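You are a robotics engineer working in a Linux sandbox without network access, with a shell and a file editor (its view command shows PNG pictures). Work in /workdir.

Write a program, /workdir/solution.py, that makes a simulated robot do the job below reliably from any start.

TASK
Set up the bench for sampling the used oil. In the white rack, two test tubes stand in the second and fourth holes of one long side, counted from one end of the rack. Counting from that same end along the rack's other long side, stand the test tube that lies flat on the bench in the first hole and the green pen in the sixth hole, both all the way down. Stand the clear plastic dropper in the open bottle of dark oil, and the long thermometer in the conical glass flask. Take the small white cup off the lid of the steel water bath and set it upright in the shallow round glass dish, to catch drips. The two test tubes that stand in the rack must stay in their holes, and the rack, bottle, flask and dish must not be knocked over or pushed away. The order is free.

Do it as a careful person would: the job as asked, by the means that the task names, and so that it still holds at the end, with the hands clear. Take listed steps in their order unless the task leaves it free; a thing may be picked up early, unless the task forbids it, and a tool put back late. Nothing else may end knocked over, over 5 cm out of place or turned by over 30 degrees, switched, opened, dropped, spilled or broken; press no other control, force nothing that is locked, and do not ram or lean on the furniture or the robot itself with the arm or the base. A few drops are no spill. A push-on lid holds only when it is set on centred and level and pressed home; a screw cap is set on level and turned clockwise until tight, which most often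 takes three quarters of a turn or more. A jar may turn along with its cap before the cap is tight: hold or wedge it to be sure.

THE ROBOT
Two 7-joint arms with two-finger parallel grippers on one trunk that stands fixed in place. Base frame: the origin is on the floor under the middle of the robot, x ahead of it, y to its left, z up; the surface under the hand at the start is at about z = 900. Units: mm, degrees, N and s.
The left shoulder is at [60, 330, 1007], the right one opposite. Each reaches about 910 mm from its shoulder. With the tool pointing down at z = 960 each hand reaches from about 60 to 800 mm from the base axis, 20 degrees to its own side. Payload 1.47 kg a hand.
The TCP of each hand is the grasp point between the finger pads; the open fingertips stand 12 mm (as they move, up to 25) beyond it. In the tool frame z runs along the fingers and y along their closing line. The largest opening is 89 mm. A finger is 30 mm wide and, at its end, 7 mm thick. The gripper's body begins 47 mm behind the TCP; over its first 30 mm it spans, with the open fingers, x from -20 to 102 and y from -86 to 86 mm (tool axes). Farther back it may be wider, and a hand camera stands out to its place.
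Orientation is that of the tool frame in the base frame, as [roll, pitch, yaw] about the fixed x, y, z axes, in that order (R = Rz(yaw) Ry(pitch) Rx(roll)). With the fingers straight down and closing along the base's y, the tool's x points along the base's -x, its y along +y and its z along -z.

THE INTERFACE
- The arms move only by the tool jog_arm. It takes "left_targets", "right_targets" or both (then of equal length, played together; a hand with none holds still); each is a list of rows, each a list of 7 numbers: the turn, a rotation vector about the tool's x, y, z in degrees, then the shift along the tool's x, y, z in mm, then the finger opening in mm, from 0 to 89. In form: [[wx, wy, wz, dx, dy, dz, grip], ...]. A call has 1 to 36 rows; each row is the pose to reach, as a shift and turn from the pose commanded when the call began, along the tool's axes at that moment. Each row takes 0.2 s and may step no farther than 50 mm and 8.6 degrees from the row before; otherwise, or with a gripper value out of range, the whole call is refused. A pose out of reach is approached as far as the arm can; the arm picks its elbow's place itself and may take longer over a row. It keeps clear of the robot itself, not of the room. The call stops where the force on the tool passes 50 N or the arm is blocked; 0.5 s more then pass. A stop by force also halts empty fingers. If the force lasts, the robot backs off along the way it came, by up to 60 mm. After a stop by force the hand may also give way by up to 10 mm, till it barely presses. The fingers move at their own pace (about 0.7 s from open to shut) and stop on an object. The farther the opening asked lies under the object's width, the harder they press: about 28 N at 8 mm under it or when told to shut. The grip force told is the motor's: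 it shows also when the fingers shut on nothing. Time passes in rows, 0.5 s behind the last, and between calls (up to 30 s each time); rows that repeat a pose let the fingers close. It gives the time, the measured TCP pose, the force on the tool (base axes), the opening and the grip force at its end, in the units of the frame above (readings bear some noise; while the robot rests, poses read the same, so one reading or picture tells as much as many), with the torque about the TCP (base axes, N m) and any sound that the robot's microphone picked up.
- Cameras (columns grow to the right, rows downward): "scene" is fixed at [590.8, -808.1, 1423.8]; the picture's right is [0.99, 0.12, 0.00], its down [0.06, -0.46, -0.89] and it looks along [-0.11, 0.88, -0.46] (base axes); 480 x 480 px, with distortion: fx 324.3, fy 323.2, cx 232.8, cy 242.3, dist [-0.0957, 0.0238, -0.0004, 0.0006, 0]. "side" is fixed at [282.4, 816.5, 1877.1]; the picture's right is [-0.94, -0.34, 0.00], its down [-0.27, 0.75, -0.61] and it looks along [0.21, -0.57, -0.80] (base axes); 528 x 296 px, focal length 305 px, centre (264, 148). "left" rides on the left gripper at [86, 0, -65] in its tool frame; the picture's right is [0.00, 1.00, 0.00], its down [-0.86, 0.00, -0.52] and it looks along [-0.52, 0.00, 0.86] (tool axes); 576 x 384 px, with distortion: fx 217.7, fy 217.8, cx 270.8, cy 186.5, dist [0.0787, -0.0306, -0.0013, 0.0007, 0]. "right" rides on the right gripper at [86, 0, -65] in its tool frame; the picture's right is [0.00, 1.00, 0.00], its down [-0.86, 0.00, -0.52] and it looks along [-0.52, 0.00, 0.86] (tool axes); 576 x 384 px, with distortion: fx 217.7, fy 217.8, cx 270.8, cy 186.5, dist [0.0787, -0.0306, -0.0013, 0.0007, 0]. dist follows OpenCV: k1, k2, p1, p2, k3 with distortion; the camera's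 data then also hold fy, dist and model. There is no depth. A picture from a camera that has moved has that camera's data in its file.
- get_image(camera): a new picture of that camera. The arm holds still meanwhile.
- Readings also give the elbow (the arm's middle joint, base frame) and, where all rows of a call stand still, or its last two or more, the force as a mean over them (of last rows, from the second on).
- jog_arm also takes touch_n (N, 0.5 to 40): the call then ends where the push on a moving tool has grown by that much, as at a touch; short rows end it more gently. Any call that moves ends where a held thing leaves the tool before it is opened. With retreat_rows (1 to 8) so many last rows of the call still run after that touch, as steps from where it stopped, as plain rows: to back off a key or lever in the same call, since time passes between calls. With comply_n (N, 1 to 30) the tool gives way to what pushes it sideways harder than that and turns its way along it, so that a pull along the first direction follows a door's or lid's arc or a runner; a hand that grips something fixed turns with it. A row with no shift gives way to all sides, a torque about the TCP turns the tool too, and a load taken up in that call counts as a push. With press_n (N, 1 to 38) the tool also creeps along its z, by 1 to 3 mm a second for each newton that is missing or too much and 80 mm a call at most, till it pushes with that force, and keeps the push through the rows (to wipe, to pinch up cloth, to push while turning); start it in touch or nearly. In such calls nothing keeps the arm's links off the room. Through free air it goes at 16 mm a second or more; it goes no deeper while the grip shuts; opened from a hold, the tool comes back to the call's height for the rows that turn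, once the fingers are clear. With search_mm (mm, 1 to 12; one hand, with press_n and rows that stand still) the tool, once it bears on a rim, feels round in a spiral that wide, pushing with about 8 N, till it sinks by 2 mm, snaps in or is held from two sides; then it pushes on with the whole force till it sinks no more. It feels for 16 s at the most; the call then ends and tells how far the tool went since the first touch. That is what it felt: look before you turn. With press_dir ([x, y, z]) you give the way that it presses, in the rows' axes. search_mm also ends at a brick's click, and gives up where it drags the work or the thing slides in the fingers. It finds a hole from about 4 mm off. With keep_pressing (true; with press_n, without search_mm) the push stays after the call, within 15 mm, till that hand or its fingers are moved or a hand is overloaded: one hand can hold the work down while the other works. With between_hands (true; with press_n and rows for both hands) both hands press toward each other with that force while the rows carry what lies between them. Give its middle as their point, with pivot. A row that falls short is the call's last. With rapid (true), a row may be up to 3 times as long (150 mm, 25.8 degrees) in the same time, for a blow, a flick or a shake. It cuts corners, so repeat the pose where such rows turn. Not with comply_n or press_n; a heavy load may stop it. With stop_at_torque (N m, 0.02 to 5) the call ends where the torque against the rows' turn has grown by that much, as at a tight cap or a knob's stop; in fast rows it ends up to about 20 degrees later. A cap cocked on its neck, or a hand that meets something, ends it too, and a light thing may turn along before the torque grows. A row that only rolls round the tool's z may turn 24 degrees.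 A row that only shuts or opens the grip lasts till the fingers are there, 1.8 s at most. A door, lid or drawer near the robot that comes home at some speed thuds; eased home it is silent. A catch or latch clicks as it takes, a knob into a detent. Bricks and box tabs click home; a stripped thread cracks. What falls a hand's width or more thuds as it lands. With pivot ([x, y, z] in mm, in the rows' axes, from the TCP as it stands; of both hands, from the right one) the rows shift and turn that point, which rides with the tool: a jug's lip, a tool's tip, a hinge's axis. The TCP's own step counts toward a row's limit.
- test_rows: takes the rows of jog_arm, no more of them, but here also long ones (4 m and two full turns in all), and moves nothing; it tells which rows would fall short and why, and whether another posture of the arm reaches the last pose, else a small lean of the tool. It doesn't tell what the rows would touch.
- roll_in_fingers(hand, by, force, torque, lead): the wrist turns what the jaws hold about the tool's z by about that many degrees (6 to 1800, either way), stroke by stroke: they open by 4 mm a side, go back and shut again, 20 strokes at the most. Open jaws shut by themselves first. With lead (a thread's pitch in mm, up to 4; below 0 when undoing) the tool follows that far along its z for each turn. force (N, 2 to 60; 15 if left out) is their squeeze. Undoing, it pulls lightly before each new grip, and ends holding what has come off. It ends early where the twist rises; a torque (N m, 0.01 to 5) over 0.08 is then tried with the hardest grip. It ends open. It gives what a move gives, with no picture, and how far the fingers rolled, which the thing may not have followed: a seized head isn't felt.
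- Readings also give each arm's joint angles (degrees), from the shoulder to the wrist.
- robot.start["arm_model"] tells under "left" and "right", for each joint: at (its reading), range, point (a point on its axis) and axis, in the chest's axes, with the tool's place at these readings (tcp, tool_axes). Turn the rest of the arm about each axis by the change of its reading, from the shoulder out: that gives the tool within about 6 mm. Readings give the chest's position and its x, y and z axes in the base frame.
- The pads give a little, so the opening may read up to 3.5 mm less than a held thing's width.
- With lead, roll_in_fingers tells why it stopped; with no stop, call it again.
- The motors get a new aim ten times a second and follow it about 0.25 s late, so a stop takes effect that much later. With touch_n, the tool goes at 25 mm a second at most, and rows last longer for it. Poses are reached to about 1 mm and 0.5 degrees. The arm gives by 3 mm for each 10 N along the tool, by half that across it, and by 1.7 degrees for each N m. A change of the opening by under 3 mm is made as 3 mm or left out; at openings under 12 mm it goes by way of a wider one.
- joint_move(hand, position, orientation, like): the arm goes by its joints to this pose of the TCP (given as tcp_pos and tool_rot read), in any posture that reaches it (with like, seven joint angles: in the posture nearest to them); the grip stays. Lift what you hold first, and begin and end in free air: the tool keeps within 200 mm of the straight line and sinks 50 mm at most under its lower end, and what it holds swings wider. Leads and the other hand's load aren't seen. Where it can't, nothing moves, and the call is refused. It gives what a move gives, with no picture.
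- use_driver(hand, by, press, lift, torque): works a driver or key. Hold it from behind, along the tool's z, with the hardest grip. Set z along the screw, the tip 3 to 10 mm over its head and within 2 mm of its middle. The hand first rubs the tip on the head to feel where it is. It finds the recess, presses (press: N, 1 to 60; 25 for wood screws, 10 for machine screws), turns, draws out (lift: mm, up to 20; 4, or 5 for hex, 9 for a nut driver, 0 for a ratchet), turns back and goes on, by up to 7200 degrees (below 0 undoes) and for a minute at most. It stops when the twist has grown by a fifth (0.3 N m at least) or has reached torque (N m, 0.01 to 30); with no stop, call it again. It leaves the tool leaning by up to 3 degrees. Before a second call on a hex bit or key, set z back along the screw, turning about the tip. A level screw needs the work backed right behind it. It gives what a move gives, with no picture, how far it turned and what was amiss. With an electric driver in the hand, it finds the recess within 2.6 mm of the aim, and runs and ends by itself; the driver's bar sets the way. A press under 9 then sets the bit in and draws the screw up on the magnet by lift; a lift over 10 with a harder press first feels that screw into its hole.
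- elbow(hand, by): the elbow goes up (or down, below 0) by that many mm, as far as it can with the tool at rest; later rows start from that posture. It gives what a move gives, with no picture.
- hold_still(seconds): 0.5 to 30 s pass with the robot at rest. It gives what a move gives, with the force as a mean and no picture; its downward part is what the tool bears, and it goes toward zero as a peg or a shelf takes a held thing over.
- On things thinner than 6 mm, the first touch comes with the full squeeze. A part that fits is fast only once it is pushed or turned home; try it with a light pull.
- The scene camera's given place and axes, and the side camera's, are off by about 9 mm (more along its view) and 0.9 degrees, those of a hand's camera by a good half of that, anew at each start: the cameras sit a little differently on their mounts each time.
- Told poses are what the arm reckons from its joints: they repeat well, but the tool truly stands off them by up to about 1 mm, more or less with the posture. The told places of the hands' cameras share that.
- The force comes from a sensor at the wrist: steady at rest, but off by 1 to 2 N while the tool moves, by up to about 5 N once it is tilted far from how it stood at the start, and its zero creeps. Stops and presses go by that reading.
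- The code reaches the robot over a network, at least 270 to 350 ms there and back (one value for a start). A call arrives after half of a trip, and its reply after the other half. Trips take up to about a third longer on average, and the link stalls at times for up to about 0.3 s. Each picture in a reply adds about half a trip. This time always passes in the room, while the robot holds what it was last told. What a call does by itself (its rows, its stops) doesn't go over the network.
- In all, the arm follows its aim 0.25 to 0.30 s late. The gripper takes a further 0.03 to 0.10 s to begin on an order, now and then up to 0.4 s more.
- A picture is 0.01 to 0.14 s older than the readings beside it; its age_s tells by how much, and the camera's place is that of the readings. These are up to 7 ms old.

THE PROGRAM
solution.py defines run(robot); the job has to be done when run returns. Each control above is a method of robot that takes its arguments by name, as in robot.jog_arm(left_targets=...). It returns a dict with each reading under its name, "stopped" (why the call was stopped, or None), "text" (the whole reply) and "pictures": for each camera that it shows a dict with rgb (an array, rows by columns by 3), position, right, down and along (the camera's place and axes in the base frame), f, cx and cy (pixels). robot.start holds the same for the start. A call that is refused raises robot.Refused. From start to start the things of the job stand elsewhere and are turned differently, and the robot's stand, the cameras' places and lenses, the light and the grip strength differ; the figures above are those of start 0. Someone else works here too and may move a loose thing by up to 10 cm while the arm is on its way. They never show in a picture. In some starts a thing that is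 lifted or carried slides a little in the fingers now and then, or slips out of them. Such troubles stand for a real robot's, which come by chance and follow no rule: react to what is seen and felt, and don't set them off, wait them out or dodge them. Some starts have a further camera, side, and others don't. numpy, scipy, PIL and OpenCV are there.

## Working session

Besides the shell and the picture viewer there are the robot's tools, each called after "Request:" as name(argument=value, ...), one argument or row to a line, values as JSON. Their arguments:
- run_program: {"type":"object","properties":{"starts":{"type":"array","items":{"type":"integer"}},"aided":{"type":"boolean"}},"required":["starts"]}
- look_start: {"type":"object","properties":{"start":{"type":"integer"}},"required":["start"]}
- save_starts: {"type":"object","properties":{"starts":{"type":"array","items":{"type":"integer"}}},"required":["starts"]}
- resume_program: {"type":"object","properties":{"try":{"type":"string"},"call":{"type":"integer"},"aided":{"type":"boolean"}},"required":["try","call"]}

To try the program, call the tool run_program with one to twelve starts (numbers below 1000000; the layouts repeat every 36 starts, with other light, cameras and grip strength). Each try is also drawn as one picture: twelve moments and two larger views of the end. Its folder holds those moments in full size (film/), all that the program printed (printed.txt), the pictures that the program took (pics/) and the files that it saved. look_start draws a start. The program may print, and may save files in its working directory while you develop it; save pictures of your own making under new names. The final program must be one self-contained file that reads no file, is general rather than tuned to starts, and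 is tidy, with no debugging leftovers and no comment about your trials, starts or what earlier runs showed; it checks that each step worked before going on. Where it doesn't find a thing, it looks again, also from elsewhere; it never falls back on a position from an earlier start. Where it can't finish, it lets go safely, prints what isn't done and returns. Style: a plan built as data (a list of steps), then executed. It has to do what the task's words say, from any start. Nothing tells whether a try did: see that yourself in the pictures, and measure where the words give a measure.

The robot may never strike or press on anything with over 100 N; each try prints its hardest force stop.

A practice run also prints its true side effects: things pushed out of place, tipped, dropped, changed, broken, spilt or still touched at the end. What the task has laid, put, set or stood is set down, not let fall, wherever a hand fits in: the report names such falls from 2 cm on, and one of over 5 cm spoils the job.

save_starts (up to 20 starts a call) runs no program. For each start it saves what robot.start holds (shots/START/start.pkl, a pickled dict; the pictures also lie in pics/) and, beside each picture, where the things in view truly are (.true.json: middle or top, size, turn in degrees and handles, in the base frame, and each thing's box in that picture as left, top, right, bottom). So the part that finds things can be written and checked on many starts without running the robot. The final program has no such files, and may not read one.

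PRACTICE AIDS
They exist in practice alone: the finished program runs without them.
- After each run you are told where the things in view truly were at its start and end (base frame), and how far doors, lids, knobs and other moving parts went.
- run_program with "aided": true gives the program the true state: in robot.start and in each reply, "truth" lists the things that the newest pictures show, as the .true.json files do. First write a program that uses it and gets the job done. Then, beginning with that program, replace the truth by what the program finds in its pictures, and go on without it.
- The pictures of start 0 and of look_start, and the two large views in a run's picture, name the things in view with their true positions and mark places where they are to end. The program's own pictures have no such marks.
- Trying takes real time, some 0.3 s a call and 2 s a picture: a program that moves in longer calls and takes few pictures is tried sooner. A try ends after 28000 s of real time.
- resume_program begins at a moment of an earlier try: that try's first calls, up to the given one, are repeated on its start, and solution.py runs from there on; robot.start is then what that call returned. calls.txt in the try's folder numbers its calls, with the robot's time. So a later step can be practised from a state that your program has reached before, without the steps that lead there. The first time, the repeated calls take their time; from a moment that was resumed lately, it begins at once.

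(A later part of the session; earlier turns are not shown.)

```bash
cd /workdir; cat parts/p7_arms* parts/p81* parts/p82* parts/p83*
```

```text
# ---------------------------------------------------------------- the robot

class Setback(Exception):
    """Something did not go as planned; the step may be tried again."""


class Dropped(Setback):
    """What the hand held has left it."""


class Missing(Setback):
    """A thing is nowhere to be seen."""


class Arms:
    """The robot's calls, in terms of poses and postures."""

    def __init__(self, robot):
        self.robot, self.readings = robot, robot.start
        self.opening = {hand: 89.0 for hand in HANDS}
        self.load = {hand: None for hand in HANDS}
        self.rng = np.random.default_rng(0)
        pictures = robot.start['pictures']
        self.mounts = {hand: Mount(np.linalg.inv(self.tool(hand)) @ picture_pose(pictures[hand])) for hand in HANDS}
        self.start_views = [self.view(camera, picture) for camera, picture in pictures.items()]

    def tool(self, hand):
        rotation = Rotation.from_euler('xyz', self.readings[hand + '_tool_rot'], degrees=True)
        return pose(rotation.as_matrix(), self.readings[hand + '_tcp_pos'])

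    def joints(self, hand):
        return np.array(self.readings[hand + '_joint angles'], float)

    def width(self, hand):
        return self.readings[hand + '_gripper_width']

    def force(self, hand):
        return np.array(self.readings[hand + '_wrist_force'], float)

    def spheres(self, hand, joints=None):
        """The whole arm, as it stands or in another posture."""
        links, tools = arm_spheres(hand, (self.joints(hand) if joints is None else joints)[None])
        parts = [hand_spheres(self.opening[hand])] + ([] if self.load[hand] is None else [self.load[hand]])
        return np.concatenate([links[0], placed(tools, np.concatenate(parts))[0]])

    def view(self, camera, picture):
        if camera not in HANDS:
            return View(picture)
        return View(picture, camera, self.tool(camera), self.mounts[camera], self.width(camera), self.load[camera])

    def look(self, camera):
        return self.view(camera, self.robot.get_image(camera=camera)['pictures'][camera])

    def call(self, control, **arguments):
        """Gives why the call was stopped, or None."""
        self.readings = getattr(self.robot, control)(**arguments)
        return self.readings['stopped']

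    def jog(self, hand, tools, openings=None, **options):
        """Plays the poses as rows; gives why it was stopped, or None."""
        openings = [self.opening[hand]] * len(tools) if openings is None else openings
        for first in range(0, len(tools), 36):
            inverse = np.linalg.inv(self.tool(hand))
            rows = [[*Rotation.from_matrix(step[:3, :3]).as_rotvec(degrees=True), *step[:3, 3], opening]
                    for step, opening in zip(inverse @ np.array(tools[first:first + 36]), openings[first:])]
            stopped = self.call('jog_arm', **{hand + '_targets': np.array(rows, float).tolist()}, **options)
            self.opening[hand] = rows[-1][6]
            if stopped:
                return stopped
        return None

    def glide(self, hand, corners, mm=25.0, opening=None):
        """Straight ways through free air."""
        if opening is not None:
            self.opening[hand] = opening
        self.expect_no_stop(hand, self.jog(hand, along([self.tool(hand), *corners], mm)[1:]))
        if pose_gap(self.tool(hand), corners[-1])[0] > 6:
            raise Setback('the arm fell short')

    def feel(self, hand, goal, force=3.0):
        """Goes slowly toward the goal until something is touched; tells whether it was."""
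        stopped = self.jog(hand, between(self.tool(hand), goal, 3.0), touch_n=force)
        if stopped and 'as much as was asked' not in stopped:
            self.expect_no_stop(hand, stopped)
        return bool(stopped)

    def grip(self, hand, opening):
        self.jog(hand, [self.tool(hand)], [opening])
        return self.width(hand)

    def expect_no_stop(self, hand, stopped):
        if stopped:
            raise (Setback if 'force' in stopped or self.load[hand] is None else Dropped)(stopped)

    def travel(self, hand, space, goal):
        """Goes to a posture by the joints, round all that is known to be in the way; tells whether it got there."""
        for _ in range(4):
            if sweep(goal - self.joints(hand)) < 8:
                return True
            route = space.route(self.joints(hand), goal, self.rng)
            if route is None:
                break
            if all(self.hop(hand, q) for a, b in zip([self.joints(hand)] + route, route) for q in hops(hand, a, b)):
                return True
        return False

    def hop(self, hand, goal):
        """One move by the joints; tells whether the arm came to about that posture."""
        tool = link_frames(hand, goal)[7]
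        with warnings.catch_warnings():
            warnings.simplefilter('ignore')
            angles = Rotation.from_matrix(tool[:3, :3]).as_euler('xyz', degrees=True)
        try:
            stopped = self.call('joint_move', hand=hand, position=tool[:3, 3].tolist(), orientation=angles.tolist(),
                                like=goal.tolist())
        except self.robot.Refused:
            way = link_frames(hand, np.linspace(self.joints(hand), goal, 9))[1:, 7]
            stopped = self.jog(hand, along([self.tool(hand), *way], 40.0, 8.0)[1:])
        self.expect_no_stop(hand, stopped)
        elbows = link_frames(hand, np.array([self.joints(hand), goal]))[:, 3, :3, 3]
        return np.linalg.norm(elbows[0] - elbows[1]) < 30 and np.abs(self.joints(hand) - goal)[3:].max() < 20


def hops(hand, a, b):
    """Postures from a (left out) to b, so near each other that the tool goes about straight between them."""
    path = link_frames(hand, np.linspace(a, b, 9))[:, 7, :3, 3]
    bulge = np.linalg.norm(path - np.linspace(path[0], path[-1], 9), axis=1).max()
    sag = min(path[0, 2], path[-1, 2]) - path[:, 2].min()
    if bulge < 90 and sag < 25 and np.abs(b - a).max() < 130:
        return [b]
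    return hops(hand, a, (a + b) / 2) + hops(hand, (a + b) / 2, b)
# ---------------------------------------------------------------- finding the bench

# Dark lines of the furniture (bench frame): from, to, and the way to the brighter ground beside them.
FOOT_LINES = (((480, 297, 906), (880, 297, 906), (0, -16, 0)), ((620, -410, 904), (860, -410, 904), (0, 16, 0)))
LANDMARKS = (*FOOT_LINES, ((340, -756, 896), (560, -756, 896), (0, 10, 0)),
             ((335, 885, 930), (540, 830, 930), (0, -90, 0)), ((587, -565, 1066), (587, -500, 1066), (16, 0, 0)),
             *(((355, y, 300), (355, y, 800), (-25, side, 0)) for y in (520, -705) for side in (-45, 45)))
BATH_EDGES = (((460, 300, 912), (900, 300, 912)), ((455, 297, 1180), (900, 297, 1180)), ((458, 300, 912), (458, 300, 1180)),
              ((898, 299, 912), (898, 299, 1180)), ((455, 297, 1180), (455, 720, 1180)), ((455, 722, 1180), (655, 722, 1180)))


def furniture_line(frames, start, end):
    points = placed(frames, np.linspace([*start, 0], [*end, 0], 16))[..., :3]
    return points, unit(points[:, -1:] - points[:, :1])


def line_contrast(view, frames, start, end, beside):
    """How much darker than its side a line of the furniture shows, for each of the bench's frames (n, 4, 4)."""
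    points, tangents = furniture_line(frames, start, end)
    across = unit(np.cross(tangents, view.eye - points))
    across *= np.sign(across @ frames[0, :3, :3] @ beside)[..., None] * np.linalg.norm(beside)
    dark, bright = view.project(points), view.project(points + across)
    contrast = np.clip(view.read('light', bright) - view.read('light', dark), -0.25, 0.4)
    hidden = start[2] < 800 and apply(np.linalg.inv(frames[0]), view.eye)[0] > BENCH_EDGE - 20
    return (contrast * view.read('clear', dark) * view.read('clear', bright)).mean(1) * (not hidden)


def edge_evidence(view, points, tangents):
    """How clearly a picture has edges at these points and along these directions, from -1 to 1."""
    pixels = view.project(points)
    run = unit(view.project(points + tangents) - pixels)
    slope = view.read('slope', pixels)
    across, lengthwise = slope[..., 0] * run[..., 1] - slope[..., 1] * run[..., 0], (slope * run).sum(-1)
    return (np.abs(across) - np.abs(lengthwise)) / (np.linalg.norm(slope, axis=-1) + 0.015) * view.read('clear', pixels)


def front_edge(views):
    """The turn and the distance of the longest straight step from dark to bright at the bench's level."""
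    patch = Patch((300, 0, BENCH_Z), (1300, 1700), 5.0)
    di = dj = 0.0
    for view in views:
        light, cover = patch.lay(view, 'light')
        a, b = slopes(blur(light, 1.5))
        worth = cv2.erode(cover, np.ones((7, 7))) / (np.hypot(a, b) + 0.06) * (1.0 if view.hand else 0.3)
        di, dj = di + a * worth, dj + b * worth
    flat, best = patch.points[..., :2].reshape(-1, 2), (-np.inf, 0, 0)
    for yaw in np.arange(-70.0, 70.1, 0.25):
        inward, lengthwise = heading(yaw)[:2], heading(yaw + 90)[:2]
        votes = (di * inward[0] + dj * inward[1] - np.abs(di * lengthwise[0] + dj * lengthwise[1])).ravel()
        sums = np.histogram(flat @ inward, 140, (0, 700), weights=votes)[0]
        where, height = summit(ndimage.gaussian_filter1d(sums, 1.0))
        best = max(best, (height, yaw, 5 * where + 2.5))
    return best[1:]


def find_bench(views, earlier=None):
    """The bench's frame: its front edge gives the turn and the distance, the landmarks the place along it.

    With an earlier finding, it is only refined."""
    yaw, distance = front_edge(views)
    rotation = turn(UP, yaw)
    if earlier is None:
        shifts = np.arange(-700.0, 700.0, 4.0)
    else:
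        shifts = (apply(earlier, [600, 0, 0]) @ rotation)[1] + np.arange(-30.0, 30.0, 2.0)
    frames = np.array([pose(rotation, rotation @ [distance - BENCH_EDGE, y, 0]) for y in shifts])
    votes = sum(line_contrast(view, frames, *line) for view in views if view.hand for line in LANDMARKS)
    if earlier is None:
        edges = sum(edge_evidence(view, *furniture_line(frames, *edge)).mean(1) for view in views for edge in BATH_EDGES)
        votes += 0.4 * ndimage.gaussian_filter1d(edges, 4.0)
    return frames[ndimage.gaussian_filter1d(votes, 1.5).argmax()]
# ---------------------------------------------------------------- finding round things by their rims

@dataclass(frozen=True)
class Ring:
    z: float
    radius: float
    beside: float       # how far to each side of the line the ground is sampled
    contrast: float     # by how much the line is typically darker than that


RINGS = {
    'bottle': (Ring(1015.0, 18.0, 5.0, 0.35),),
    'flask': (Ring(1041.0, 16.7, 2.6, 0.07), Ring(1043.0, 18.0, 5.5, 0.07)),
    'dish': (Ring(912.0, 42.5, 4.5, 0.05),),
    'cup on the lid': (Ring(1207.0, 13.5, 3.0, -0.12),),
    'cup': (Ring(923.0, 13.5, 3.0, -0.06),),
    'standing tube': (Ring(1053.0, 8.3, 2.4, 0.07),),
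}


def ridge(middle, one, other, contrast):
    """From -1 to 1: how clearly the middle is lower than both of its sides (higher, if contrast is below 0)."""
    step = np.abs((one - other) / contrast)
    return np.tanh(((one + other) / 2 - middle) / contrast - np.maximum(0.25 * step, 0.6 * step - 0.7))


def ring_map(patch, view, ring, screens=()):
    """How much each place of the patch looks like the middle of the ring, and how much the view counts there."""
    light, cover = patch.lay(view, 'light', screens)
    light = blur(light, max(0.6, 0.2 * ring.beside / patch.step))
    worth = cover * view.worth(patch.points, min(0.9 * ring.beside + 0.8, 4.5))
    ahead = patch.ahead
    outward = circle(24)[0]
    lines = [ridge(light, ahead(light, ring.beside * out), ahead(light, -ring.beside * out), ring.contrast)
             for out in outward[:12]]
    score = weight = 0.0
    for k, out in enumerate(outward):
        line = np.maximum(lines[k % 12], -0.4) - 0.7 * np.maximum(lines[(k + 6) % 12], 0)
        score, weight = score + ahead(line * worth, ring.radius * out), weight + ahead(worth, ring.radius * out)
    return score / 24, weight / 24


def fused(maps, step):
    """The weighted mean of several views' scores, which may disagree about a place by a few mm."""
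    slack = cv2.getStructuringElement(cv2.MORPH_ELLIPSE, (2 * int(4 / step) + 1,) * 2)
    total = sum((0.75 * cv2.dilate(score, slack) + 0.25 * score) * weight for score, weight in maps)
    return total / (sum(weight ** 2 for _, weight in maps) + 0.15)


def search_ring(views, name, centre, size, yaw=0.0, screens=(), allowed=None):
    """The likeliest middle of a thing's rim within a patch about the centre, and its score."""
    step, found = 1.0 if np.max(size) < 320 else 2.0, []
    for ring in RINGS[name]:
        border = ring.radius + ring.beside + 2 * step
        patch = Patch(np.r_[centre[:2], ring.z], np.add(size, 2 * border), step, yaw)
        score = fused([ring_map(patch, view, ring, screens) for view in views], step)
        if allowed is not None:
            score = np.where(allowed(patch.points), score, -1)
        found.append(patch.highest(score, border))
    return max(found, key=lambda f: f[1])


def find_standing_tubes(views, frame):
    """The rack with its holes counted from the end by the standing tubes, and by how much that reading leads."""
    rims = [search_ring(views, 'standing tube', hole, 22) for hole in apply(frame, HOLES)]
    readings = []
    for end, side in product((1, -1), (1, -1)):
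        pair = [rims[6 * (side > 0) + (k - 1 if end > 0 else 6 - k)] for k in (2, 4)]
        rack = Rack(frame @ pose(np.diag([end, end, 1]), 0), side * end)
        readings.append((pair[0][1] + pair[1][1], rack))
    readings.sort(key=lambda reading: -reading[0])
    return readings[0][1], readings[0][0] - readings[1][0]
# ---------------------------------------------------------------- finding rods

@dataclass(frozen=True)
class Stroke:
    """A line in a rod's look: a 'band' on its axis, its two 'sides', a 'ring' round it, or a 'cap' over an end."""
    shape: str
    span: tuple         # from and to, in mm from the foot
    radius: float
    beside: float       # how far to each side of the line the ground is sampled
    layer: str
    contrast: float     # by how much the line is typically lower than that, in this layer
    weight: float       # below 0: the line must not be there
    wide: bool = False  # whether it serves to look for the rod over a wide area


LOOKS = {
    'test tube': (Stroke('sides', (12, 143), 7.3, 3.0, 'light', 0.03, 3, True),
                  Stroke('band', (12, 143), 2.0, 7.6, 'light', -0.035, 3, True),
                  Stroke('ring', (149.0, 149.0), 8.0, 3.5, 'light', 0.09, 4),
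                  Stroke('ring', (149.0, 149.0), 20.0, 3.5, 'light', 0.09, -4),
                  Stroke('cap', (9, 2), 7.0, 3.0, 'light', 0.04, 0.7),
                  Stroke('ring', (1.0, 1.0), 8.0, 3.5, 'light', 0.12, -2),
                  Stroke('band', (-18, -4), 2.0, 7.6, 'light', -0.035, -1),
                  Stroke('band', (156, 170), 2.0, 7.6, 'light', -0.035, -1)),
    'dropper': (Stroke('band', (30, 148), 1.0, 10.0, 'green', -0.016, 4, True),
                Stroke('band', (6, 32), 0.5, 5.0, 'light', 0.04, 1),
                Stroke('band', (45, 105), 2.8, 7.0, 'light', 0.04, 1.5),
                Stroke('sides', (117, 145), 5.3, 3.5, 'light', 0.04, 2),
                Stroke('cap', (148, 154), 5.0, 3.5, 'light', 0.05, 1),
                Stroke('band', (-18, -3), 0.5, 5.0, 'light', 0.05, -0.7),
                Stroke('band', (160, 176), 1.0, 10.0, 'green', -0.016, -1)),
    'pen': (Stroke('band', (55, 130), 2.0, 9.0, 'green', -0.25, 3, True),
            Stroke('band', (21, 51), 2.5, 8.0, 'light', 0.9, 2),
            Stroke('band', (22, 48), 1.0, 9.0, 'green', -0.2, -1),
            Stroke('band', (-4, 14), 0.0, 9.0, 'light', 0.9, -1),
            Stroke('band', (138, 152), 0.0, 9.0, 'green', -0.25, -1)),
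    'thermometer': (Stroke('sides', (25, 268), 4.5, 3.0, 'light', 0.08, 4, True),
                    Stroke('band', (25, 268), 0.0, 8.0, 'warm', -0.05, 1, True),
                    Stroke('band', (4, 14), 1.0, 8.0, 'green', 0.15, 2),
                    Stroke('band', (275, 284), 3.0, 11.0, 'warm', -0.35, 2)),
}
PIECE = 5  # so many neighbouring points of a stroke are averaged against the picture's grain


@lru_cache(maxsize=None)
def probes(stroke):
    """A stroke's points: how far along the rod, and their offsets and directions as (across, toward the eye, lengthwise).

    The first half of them lie on one side of the rod, the second half on the other."""
    start, end = stroke.span
    along_rod = np.full(PIECE, start)
    if stroke.shape == 'ring':
        angles = np.linspace(-64.0, 64.0, PIECE)
        outward, tangents = heading(angles), heading(angles + 90)
    elif stroke.shape == 'cap':
        angles = np.linspace(20.0, 84.0, PIECE)
        outward, tangents = (heading(a)[:, [0, 2, 1]] * [1, 1, np.sign(end - start)] for a in (angles, angles + 90))
    else:
        along_rod = np.linspace(start, end, PIECE * (1 + int((end - start) / 24)))
        outward, tangents = heading(0.0 * along_rod), np.tile(UP, (len(along_rod), 1))
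    return np.tile(along_rod, 2), *(np.concatenate([v, v * [-1, 1, 1]]) for v in (stroke.radius * outward, tangents))


def likeness(view, strokes, feet, axes, hidden=None):
    """For rod poses (n, 3): how much the view shows these strokes there, and how much of them it covers."""
    total = cover = 0.0
    for stroke in strokes:
        along_rod, offsets, tangents = probes(stroke)
        points = feet[:, None] + along_rod[:, None] * axes[:, None]
        sight = unit(view.eye - points)
        across = unit(np.cross(axes[:, None], sight))
        lengthwise = np.cross(sight, across) if stroke.shape == 'cap' else axes[:, None]
        basis = (across, np.cross(across, axes[:, None]), lengthwise)
        middle = points + sum(offsets[:, k, None] * basis[k] for k in range(3))
        aside = stroke.beside * unit(np.cross(sum(tangents[:, k, None] * basis[k] for k in range(3)), sight))
        ground = points if stroke.shape == 'band' else middle
        pixels = view.project(np.stack([middle, ground + aside, ground - aside]))
        seen = (view.read('clear', pixels) > 0.99).all(0) & (True if hidden is None else ~hidden(points))
        pieces = (len(feet), 2, -1, PIECE)
        values = (view.read(stroke.layer, pixels) * seen).reshape(3, *pieces).mean(-1)
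        share = seen.reshape(pieces).mean(-1)
        halves = (np.maximum(ridge(*values / (share + 1e-6), stroke.contrast), -0.5) * share).mean(2)
        value = 0.5 * (halves.min(1) + halves.mean(1))
        total = total + stroke.weight * (value if stroke.weight > 0 else np.maximum(value, 0))
        cover = cover + max(stroke.weight, 0) * seen.mean(1)
    whole = sum(max(stroke.weight, 0) for stroke in strokes)
    return total / whole, cover / whole


def fit_lying(view, name, rod, screens, rough=False):
    """Refines a lying rod's place, known to a few mm or only roughly: the rod, its likeness and its cover."""
    half = RODS[name].length / 2
    middle, direction = rod.at(half), bearing(rod.axis)
    marks = np.arange(-3 * half - 20, 3 * half + 20, 4.0)
    screened = view.screened(rod.at(half + marks), screens)

    def hidden(points):
        return np.interp((points - rod.at(half)) @ rod.axis, marks, screened) > 0.5

    look, body = LOOKS[name], [stroke for stroke in LOOKS[name] if stroke.wide]
    sliding, fine, tilt = np.arange(-0.7 * half, 0.7 * half, 1.5), np.arange(-1.0, 1.1, 0.5), 75 / half
    if rough:
        stages = [(body, [0], np.arange(-6.0, 6.1, 1.5), tilt * np.arange(-4.5, 4.6, 1.5)), (body, sliding[::4], [0], [0]),
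                  (body, [0], 2 * fine, 2 * tilt * fine), (look, sliding, [0], [0]), (look, 2 * fine, 2 * fine, [0])]
    else:
        stages = [(look, np.arange(-12.0, 12.1), np.arange(-5.0, 5.1), 3 * tilt * fine)]
    stages += [(look, [0], fine, 1.2 * tilt * fine), (look, fine, fine, [0])]
    for strokes, *steps in stages:
        ahead, aside, turned = np.array(list(product(*steps)), float).T
        middles = middle + ahead[:, None] * heading(direction) + aside[:, None] * heading(direction + 90)
        axes = heading(direction + turned)
        score, cover = likeness(view, strokes, middles - half * axes, axes, hidden)
        best = np.argmax(score / (cover + 0.3) - (2e-4 if rough else 2e-3) * (np.abs(ahead) + np.abs(aside) + np.abs(turned)))
        middle, direction = middles[best], direction + turned[best]
    return lying(name, middle, direction), float(score[best]), float(cover[best])


def weigh_rod(views, name, rod, screens):
    """What the best views make of a rod that may lie either way round: the rod, its score and its lead."""
    points = rod.at(np.linspace(0, RODS[name].length, 9))
    worths = [view.worth(points, 4.0).mean() * (view.sees(points) & ~view.screened(points, screens)).mean() ** 2
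              for view in views]
    order = [k for k in np.argsort(worths)[::-1][:5] if worths[k] > max(0.5 * max(worths), 0.1)]
    readings = [(0.0, rod)]
    for way in (rod, Rod(points[-1], -rod.axis)) if order else ():
        fits = [fit_lying(views[k], name, way, screens, True) for k in order]
        weights = [worths[k] ** 2 for k in order]
        score = np.dot(weights, [fit[1] for fit in fits]) / (np.dot(weights, [fit[2] for fit in fits]) + 0.1)
        readings.append((float(score), fits[np.argmax([w * fit[1] for w, fit in zip(weights, fits)])][0]))
    readings.sort(key=lambda reading: -reading[0])
    return readings[0][1], readings[0][0], readings[0][0] - readings[min(1, len(order))][0]


def line_maps(patch, view, strokes, directions, screens, allowed):
    """For each direction, how much each place looks like a piece of the rod; and how much the view counts there."""
    cover = patch.lay(view, 'light', screens)[1] * allowed
    worth = np.float32(cv2.erode(cover, np.ones((5, 5))) * view.worth(patch.points, 3.6))
    maps = np.zeros((len(directions), *patch.shape), np.float32)
    x, y, width, height = cv2.boundingRect(np.uint8(worth > 0.2))
    window = np.s_[y:y + height, x:x + width]
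    for stroke in strokes if min(width, height) > 10 else ():
        image = patch.lay(view, stroke.layer)[0][window]
        image = blur(image, 0.7) if stroke.shape == 'band' else image
        for k, direction in enumerate(directions):
            smooth, aside = patch.mean_along(image, 24.0 * heading(direction)), heading(direction + 90)
            line = np.maximum(ridge(smooth, patch.ahead(smooth, stroke.beside * aside),
                                    patch.ahead(smooth, -stroke.beside * aside), 0.6 * stroke.contrast), -0.1)
            if stroke.shape == 'sides':
                line = cv2.dilate(line, cv2.getStructuringElement(cv2.MORPH_CROSS, (3, 3)))
                line = np.minimum(patch.ahead(line, stroke.radius * aside), patch.ahead(line, -stroke.radius * aside))
            maps[k][window] += line * worth[window] / len(strokes)
    for k, direction in enumerate(directions if min(width, height) > 10 else ()):
        maps[k][window] = cv2.dilate(patch.mean_along(maps[k][window], 60.0 * heading(direction)), np.ones((3, 3)))
    return maps, worth


def search_rod(views, name, centre, size, yaw, screens, allowed):
    """The likeliest lying rod within a patch about the centre: the rod, its score, and the lead of that way round."""
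    kind, strokes = RODS[name], [stroke for stroke in LOOKS[name] if stroke.wide]
    patch = Patch(np.r_[centre[:2], BENCH_Z + kind.height], size, 2.0, yaw)
    directions, free = np.arange(0.0, 180.0, 5.0), np.float32(allowed(patch.points))
    total, weight = np.zeros((len(directions), *patch.shape), np.float32), 0.15
    for view in views:
        maps, worth = line_maps(patch, view, strokes, directions, screens, free)
        total += maps * worth
        weight = weight + worth ** 2
    length = strokes[0].span[1] - strokes[0].span[0]
    score = np.array([patch.mean_along(m / weight, (length - 40) * heading(d)) for m, d in zip(total, directions)])
    best, found = score.max(0) * free, []
    search_rod.dbg = patch, best.copy(), found
    for _ in range(4):
        i, j = np.unravel_index(best.argmax(), best.shape)
        rod = lying(name, patch.at((i, j)), directions[score[:, i, j].argmax()])
        best[Capsule(rod.foot, rod.at(kind.length), 16.0).distance(patch.points) < 0] = -1
        found.append(weigh_rod(views, name, rod, screens))
    return max(found, key=lambda f: f[1])


def standing_likeness(view, name, into, mouth, floor):
    """How much the view shows the rod standing in this mouth, whichever way it leans."""
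    play = {'rack': (4.0, 5.0), 'bottle': (9.0, 24.0), 'flask': (10.0, 34.0)}[into]  # at the mouth and at the floor
    ways = np.concatenate([share * circle(count)[0] for share, count in ((0, 1), (0.35, 10), (0.7, 20), (1.0, 32))])
    shifts = np.array([[x, y, 0] for x in (-2.5, 0, 2.5) for y in (-2.5, 0, 2.5)])
    feet = (np.r_[mouth[:2], floor] - play[1] * ways + shifts[:, None]).reshape(-1, 3)
    axes = np.tile(unit(sum(play) * ways + (mouth[2] - floor) * UP), (len(shifts), 1))
    score, cover = likeness(view, LOOKS[name], feet, axes, lambda points: points[..., 2] < mouth[2] + 2)
    return float((score / (cover + 0.1)).max())
```

```bash
cd /workdir; cat parts/p91* parts/p92*
```

```text
# ---------------------------------------------------------------- getting about

class Mover:
    """Takes the arms through the room as it is known."""

    def __init__(self, robot):
        self.arms = Arms(robot)
        self.bench = None
        self.rest = {}

    def space(self, hand, without=(), opening=None, other_at_rest=False):
        other = OTHER[hand]
        spheres = self.arms.spheres(other, self.rest[other] if other_at_rest else None)
        return Space(hand, self.bench.solids(without), spheres, opening or self.arms.opening[hand], self.arms.load[hand])

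    def rate(self, hand, ways, without=(), now=None):
        """The best of the ways for this arm with the other one at rest: (cost, posture, way), or None."""
        now = self.arms.joints(hand) if now is None else now
        return self.space(hand, without, 40.0, True).best_posture(now, ways) if ways else None

    def go(self, hand, ways, without=(), near=None):
        """Takes the hand to the start of the best way that it can get to, and gives that way."""
        self.park(OTHER[hand])
        shunned = []
        for _ in range(3):
            space = self.space(hand, without)
            best = space.best_posture(self.arms.joints(hand) if near is None else near, ways, shunned)
            if best is None:
                break
            if self.arms.travel(hand, space, best[1]):
                return best[2]
            shunned.append(best[1])
        raise Setback('there is no free way for the arm')

    def choose_rests(self):
        """For each arm a folded posture as far from the work as the room allows."""
        for hand in HANDS:
            q = np.array([[swing, lift, 0, 95, 0, 80 - lift, 0] for swing in range(-120, 1, 10) for lift in (-30, -45)], float)
            room = Space(hand, self.bench.solids(), np.array([[0, 0, -1e3, 1]]), 89.0).gap(q)
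            over_bench = self.bench.local(link_frames(hand, q)[:, 7, :3, 3])[:, 0]
            cost = np.maximum(over_bench - 100, 0) / 10 + np.abs(q[:, 0] + 60) / 10 + np.maximum(60 - room, 0)
            self.rest[hand] = q[cost.argmin()]

    def park(self, hand):
        goal = np.r_[self.rest[hand][:6], np.clip(self.arms.joints(hand)[6], -90, 90)]
        resting = np.linalg.norm(self.arms.tool(hand)[:3, 3] - link_frames(hand, goal)[7, :3, 3]) < 20
        if not resting and not self.arms.travel(hand, self.space(hand), goal):
            raise Setback('there is no free way for the arm')
# ---------------------------------------------------------------- looking for the things

# The score from which a thing counts as seen, in the order in which they are looked for.
SURE = {'bottle': 0.28, 'flask': 0.3, 'dish': 0.3, 'pen': 0.55, 'thermometer': 0.45, 'dropper': 0.45, 'test tube': 0.36,
        'cup': 0.3, 'rack': 0.3}
CLEAR_LEAD = 0.07
LID_SPOTS = ((565, 620, LID_Z), (565, 400, LID_Z))


class Finder(Mover):
    """Looks with the hands' cameras, and keeps the bench's places up to date."""

    def __init__(self, robot):
        super().__init__(robot)
        self.rack_visit = 0

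    def look_ways(self, hand, name, target, distance, unlike=()):
        without = (name, 'bench', 'unseen', 'standing tubes', *RODS, *(('bath',) if target[2] >= LID_Z else ()))
        return view_ways(self.bench, self.arms.mounts[hand], hand, target, distance, self.arms.opening[hand], self.arms.load[hand],
                         unlike, without, {'bottle': 25, 'flask': 25, 'rack': 15}.get(name, 0))

    def look_at(self, name, target, distance, earlier=(), hand=None, near=None):
        """A view of a thing's place from elsewhere than the earlier ones: by the given, the laden or the better hand."""
        hands = [hand] if hand else [h for h in HANDS if self.arms.load[h] is not None] or HANDS
        ways = {h: self.look_ways(h, name, target, distance, [view.eye for view in earlier]) for h in hands}
        if len(hands) > 1:
            hands = sorted(hands, key=lambda h: (self.rate(h, ways[h]) or [np.inf])[0])
        self.go(hands[0], ways[hands[0]], near=near)
        return self.arms.look(hands[0])

    def survey(self, views, wanted):
        """Further looks, till every part of the bench is covered that many times in these views and the new ones."""
        points, screens = survey_points(self.bench), self.bench.screens(())
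        need = np.maximum(wanted - sum(coverage(view, points, screens) for view in views), np.zeros(len(points)))
        options = {view.hand: survey_ways(self.bench, view, points) for view in self.arms.start_views if view.hand}
        chosen = []
        for _ in range(12):
            gains = {hand: [np.minimum(need, covered) @ need for _, covered in options[hand]] for hand in HANDS}
            most = max(max(gains[hand], default=0) for hand in HANDS)
            if most < 4:
                break
            rated = [(best, hand) for hand in HANDS for best in [self.rate(
                hand, [(70 * (1 - gain / most), [tool], covered) for gain, (tool, covered) in zip(gains[hand], options[hand])
                       if gain > 3], now=EASY_POSTURE)] if best]
            if not rated:
                break
            (_, posture, way), hand = min(rated, key=lambda r: r[0][0])
            chosen.append((hand, posture, way))
            need = np.maximum(need - way[2], 0)
        new = []
        for hand in HANDS:
            mine = [c for c in chosen if c[0] == hand]
            while mine:
                _, _, way = mine.pop(int(np.argmin([sweep(c[1] - self.arms.joints(hand)) for c in mine])))
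                with suppress(Setback):
                    self.go(hand, [way])
                    new.append(self.arms.look(hand))
        return new

    def sight_rack(self, view, frame):
        """Notes where the holes show in the view, to refine that hand's mount; tells whether enough of them did."""
        near, score = search_rack([view], frame[:3, 3], 24, bearing(frame[:3, 0]) + np.arange(-3.0, 3.1, 1.5))
        pixels, good = sight_holes(view, near)
        if score > 0.2 and good.sum() > 5:
            view.mount.sightings.append((self.rack_visit, frame, view, pixels, good))
        return score > 0.2 and good.sum() > 5

    def find_rack(self, views, hands=HANDS):
        """Finds the rack and its standing tubes, and with its holes how the hands' cameras truly sit."""
        frame, score = search_rack(views, apply(self.bench.frame, [650, 0, 0]), 900, np.arange(0.0, 180.0, 3.0))
        note('rack', score)
        if score < 0.8 * SURE['rack']:
            return False
        self.bench.places['rack'] = Rack(frame, 1)
        self.rack_visit += 1
        middle = frame[:3, 3]
        sighted = [view for view in views if view.worth(middle, 2.8) > 0.8 and self.sight_rack(view, frame)]
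        for round_number in range(3):
            for hand in sorted(hands, key=lambda hand: hand != views[-1].hand):
                mine = [view for view in sighted if view.hand == hand]
                for _ in range(1 + (len(mine) < 2 and not round_number)):
                    with suppress(Setback):
                        views.append(self.look_at('rack', middle, 240.0, mine, hand))
                        mine.append(views[-1])
                        sighted.append(views[-1])
                        self.sight_rack(views[-1], frame)
            frames = refit_mounts(list(self.arms.mounts.values()))
            self.bench.places['rack'], lead = find_standing_tubes(views, frames.get(self.rack_visit, frame))
            note('standing tubes', lead)
            if lead > 0.2:
                return True
        del self.bench.places['rack']
        return False

    def search(self, name, views, centre=None, size=None):
        """The likeliest place of a thing in the views, its score, and for a rod the lead of that way round."""
        bench = self.bench
        if centre is None:
            centre, size = apply(bench.frame, [650, 70, BENCH_Z]), (700, 1140)
        yaw = bearing(bench.frame[:3, 0])
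        if centre[2] >= LID_Z:
            lid = bench.furniture['bath'][0]
            return *search_ring(views, 'cup on the lid', centre, size, yaw, (), lambda p: lid.distance(p - 60 * UP) < -5), 1.0
        screens = bench.screens_for(name)

        def allowed(points):
            ground = np.concatenate([points[..., :2], np.broadcast_to([BENCH_Z + 6, 0.0], points.shape[:-1] + (2,))], -1)
            clear = gap(ground[..., None, :], screens) > (3 if name in RODS else 15)
            return clear & (bench.local(points)[..., 0] > BENCH_EDGE + 3)

        if name in RODS:
            return search_rod(views, name, centre, size, yaw, screens, allowed)
        return *search_ring(views, name, centre, size, yaw, screens, allowed), 1.0

    def find(self, name, views, centre=None, size=None):
        """Finds a thing in the views, with closer looks at the likeliest place till it is sure; tells whether it did."""
        if name == 'rack':
            return self.find_rack(views, [h for h in HANDS if self.arms.load[h] is not None] or HANDS)
        close = []
        for looks_left in (3, 2, 1, 0):
            place, score, lead = self.search(name, views, centre, size)
            note(name, place, score, lead)
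            if (score > SURE[name] and lead > CLEAR_LEAD) or (not looks_left and score > 0.7 * SURE[name]):
                self.bench.places[name] = place
                return True
            if not looks_left or (close and score < 0.35 * SURE[name]):
                break
            with suppress(Setback):
                close.append(self.look_at(name, middle_of(name, place), 290.0 if name == 'thermometer' else 220.0, close))
                views.append(close[-1])
        return False

    def find_anew(self, name):
        """Looks for a thing about where it was last, then wherever it may be."""
        bench = self.bench
        last = middle_of(name, bench.places.pop(name)) if name in bench.places else bench.lost.pop(name, None)
        if name in VESSELS or name == 'rack':
            bench.unseen = [bench.tall_things() if last is None else Column(last, 210.0, TUBE_TOP)]
        spots = ([] if last is None else [last]) + (list(apply(bench.frame, LID_SPOTS)) if name == 'cup' else [])
        try:
            for spot in spots:
                views = []
                for distance in (260.0,) if spot[2] >= LID_Z else (340.0, 300.0):
                    with suppress(Setback):
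                        views.append(self.look_at(name, spot, distance, views))
                if views and self.find(name, views, spot, 300 + (RODS[name].length if name in RODS else 0)):
                    return
            if any(load is not None for load in self.arms.load.values()) or not self.find(name, self.survey([], 1.8)):
                raise Missing(f'the {name} is not to be seen')
        finally:
            bench.unseen = []

    def get_bearings(self):
        """Finds the bench, looks it over, and finds what stands and lies on it."""
        views = [view for view in self.arms.start_views if view.hand]
        for view in views:
            fit_mount_to_fingers(view)
            view.layers.pop('clear', None)
        self.bench = Bench(find_bench(self.arms.start_views))
        self.choose_rests()
        views += self.survey(views, 1.5)
        self.find('rack', views)
        self.bench.reframe(find_bench(views, self.bench.frame))
        for again in (False, True):
            missing = [name for name in ('rack', *VESSELS, *SEARCH_ORDER) if name not in self.bench.places]
            if missing and again:
                views += self.survey(views, 3.0)
            for name in missing:
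                self.find(name, views)
        self.bench.unseen = []

    def seen_lying(self, view, name):
        """A rod as the view shows it at about its known place, or None if it does not lie there."""
        rod, screens = self.bench.places[name], self.bench.screens_for(name)
        seen, score, cover = fit_lying(view, name, rod, screens)
        if cover < 0.3:
            return rod
        slid = fit_lying(view, name, rod, screens, True)
        if slid[1] / (slid[2] + 0.1) > score / (cover + 0.1) + 0.04:
            seen, score, cover = slid
        note('lies', name, seen, score / cover)
        return seen if score / cover > 0.7 * SURE[name] else None

    def refresh(self, name, hand, target, near):
        """Makes sure of where a vessel or the rack stands, by a look with the hand that is about to go there."""
        views = []
        for _ in range(2):
            with suppress(Setback):
                views.append(self.look_at(name, target, 210.0, views, hand, near))
                place, score = self.sight(name, views[-1:], 30)
                off = np.linalg.norm((middle_of(name, place) - middle_of(name, self.bench.places[name]))[:2])
                note('stands', name, place, score, off)
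                if score > 0.8 * SURE[name] and off < 7:
                    self.bench.places[name] = place
                    return
        self.find_anew(name)

    def sight(self, name, views, size):
        """The likeliest place of a vessel or the rack near where it is thought to be, and its score."""
        known = self.bench.places[name]
        if name != 'rack':
            return self.search(name, views, np.r_[known[:2], BENCH_Z], size)[:2]
        frame, score = search_rack(views, known.frame[:3, 3], size, bearing(known.frame[:3, 0]) + np.arange(-2.0, 2.1, 0.5))
        return Rack(frame, known.side), score

    def has_moved(self, hand, name):
        """Whether a view from where the hand is clearly shows a vessel or the rack away from its known place."""
        views = [self.arms.look(hand)]
        here, about = self.sight(name, views, 20)[1], self.sight(name, views, 260)[1]
        note('over', name, here, about)
        return about > max(SURE[name], 2.0 * here + 0.1)

    def is_in_place(self, name, into):
        """Whether the thing is to be seen standing where it belongs."""
        mouth, floor = self.bench.mouth(name, into)
        views = []
        for _ in range(3):
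            with suppress(Setback):
                views.append(self.look_at(into, mouth + 25 * UP, 330.0 if name == 'thermometer' else 230.0, views))
                if name in ('cup', 'test tube'):
                    score = search_ring(views[-1:], 'cup' if name == 'cup' else 'standing tube', mouth, 28)[1]
                else:
                    score = standing_likeness(views[-1], name, into, mouth, floor)
                note('in place', name, score)
                if score > 0.55 * SURE[name]:
                    return True
        return False
```

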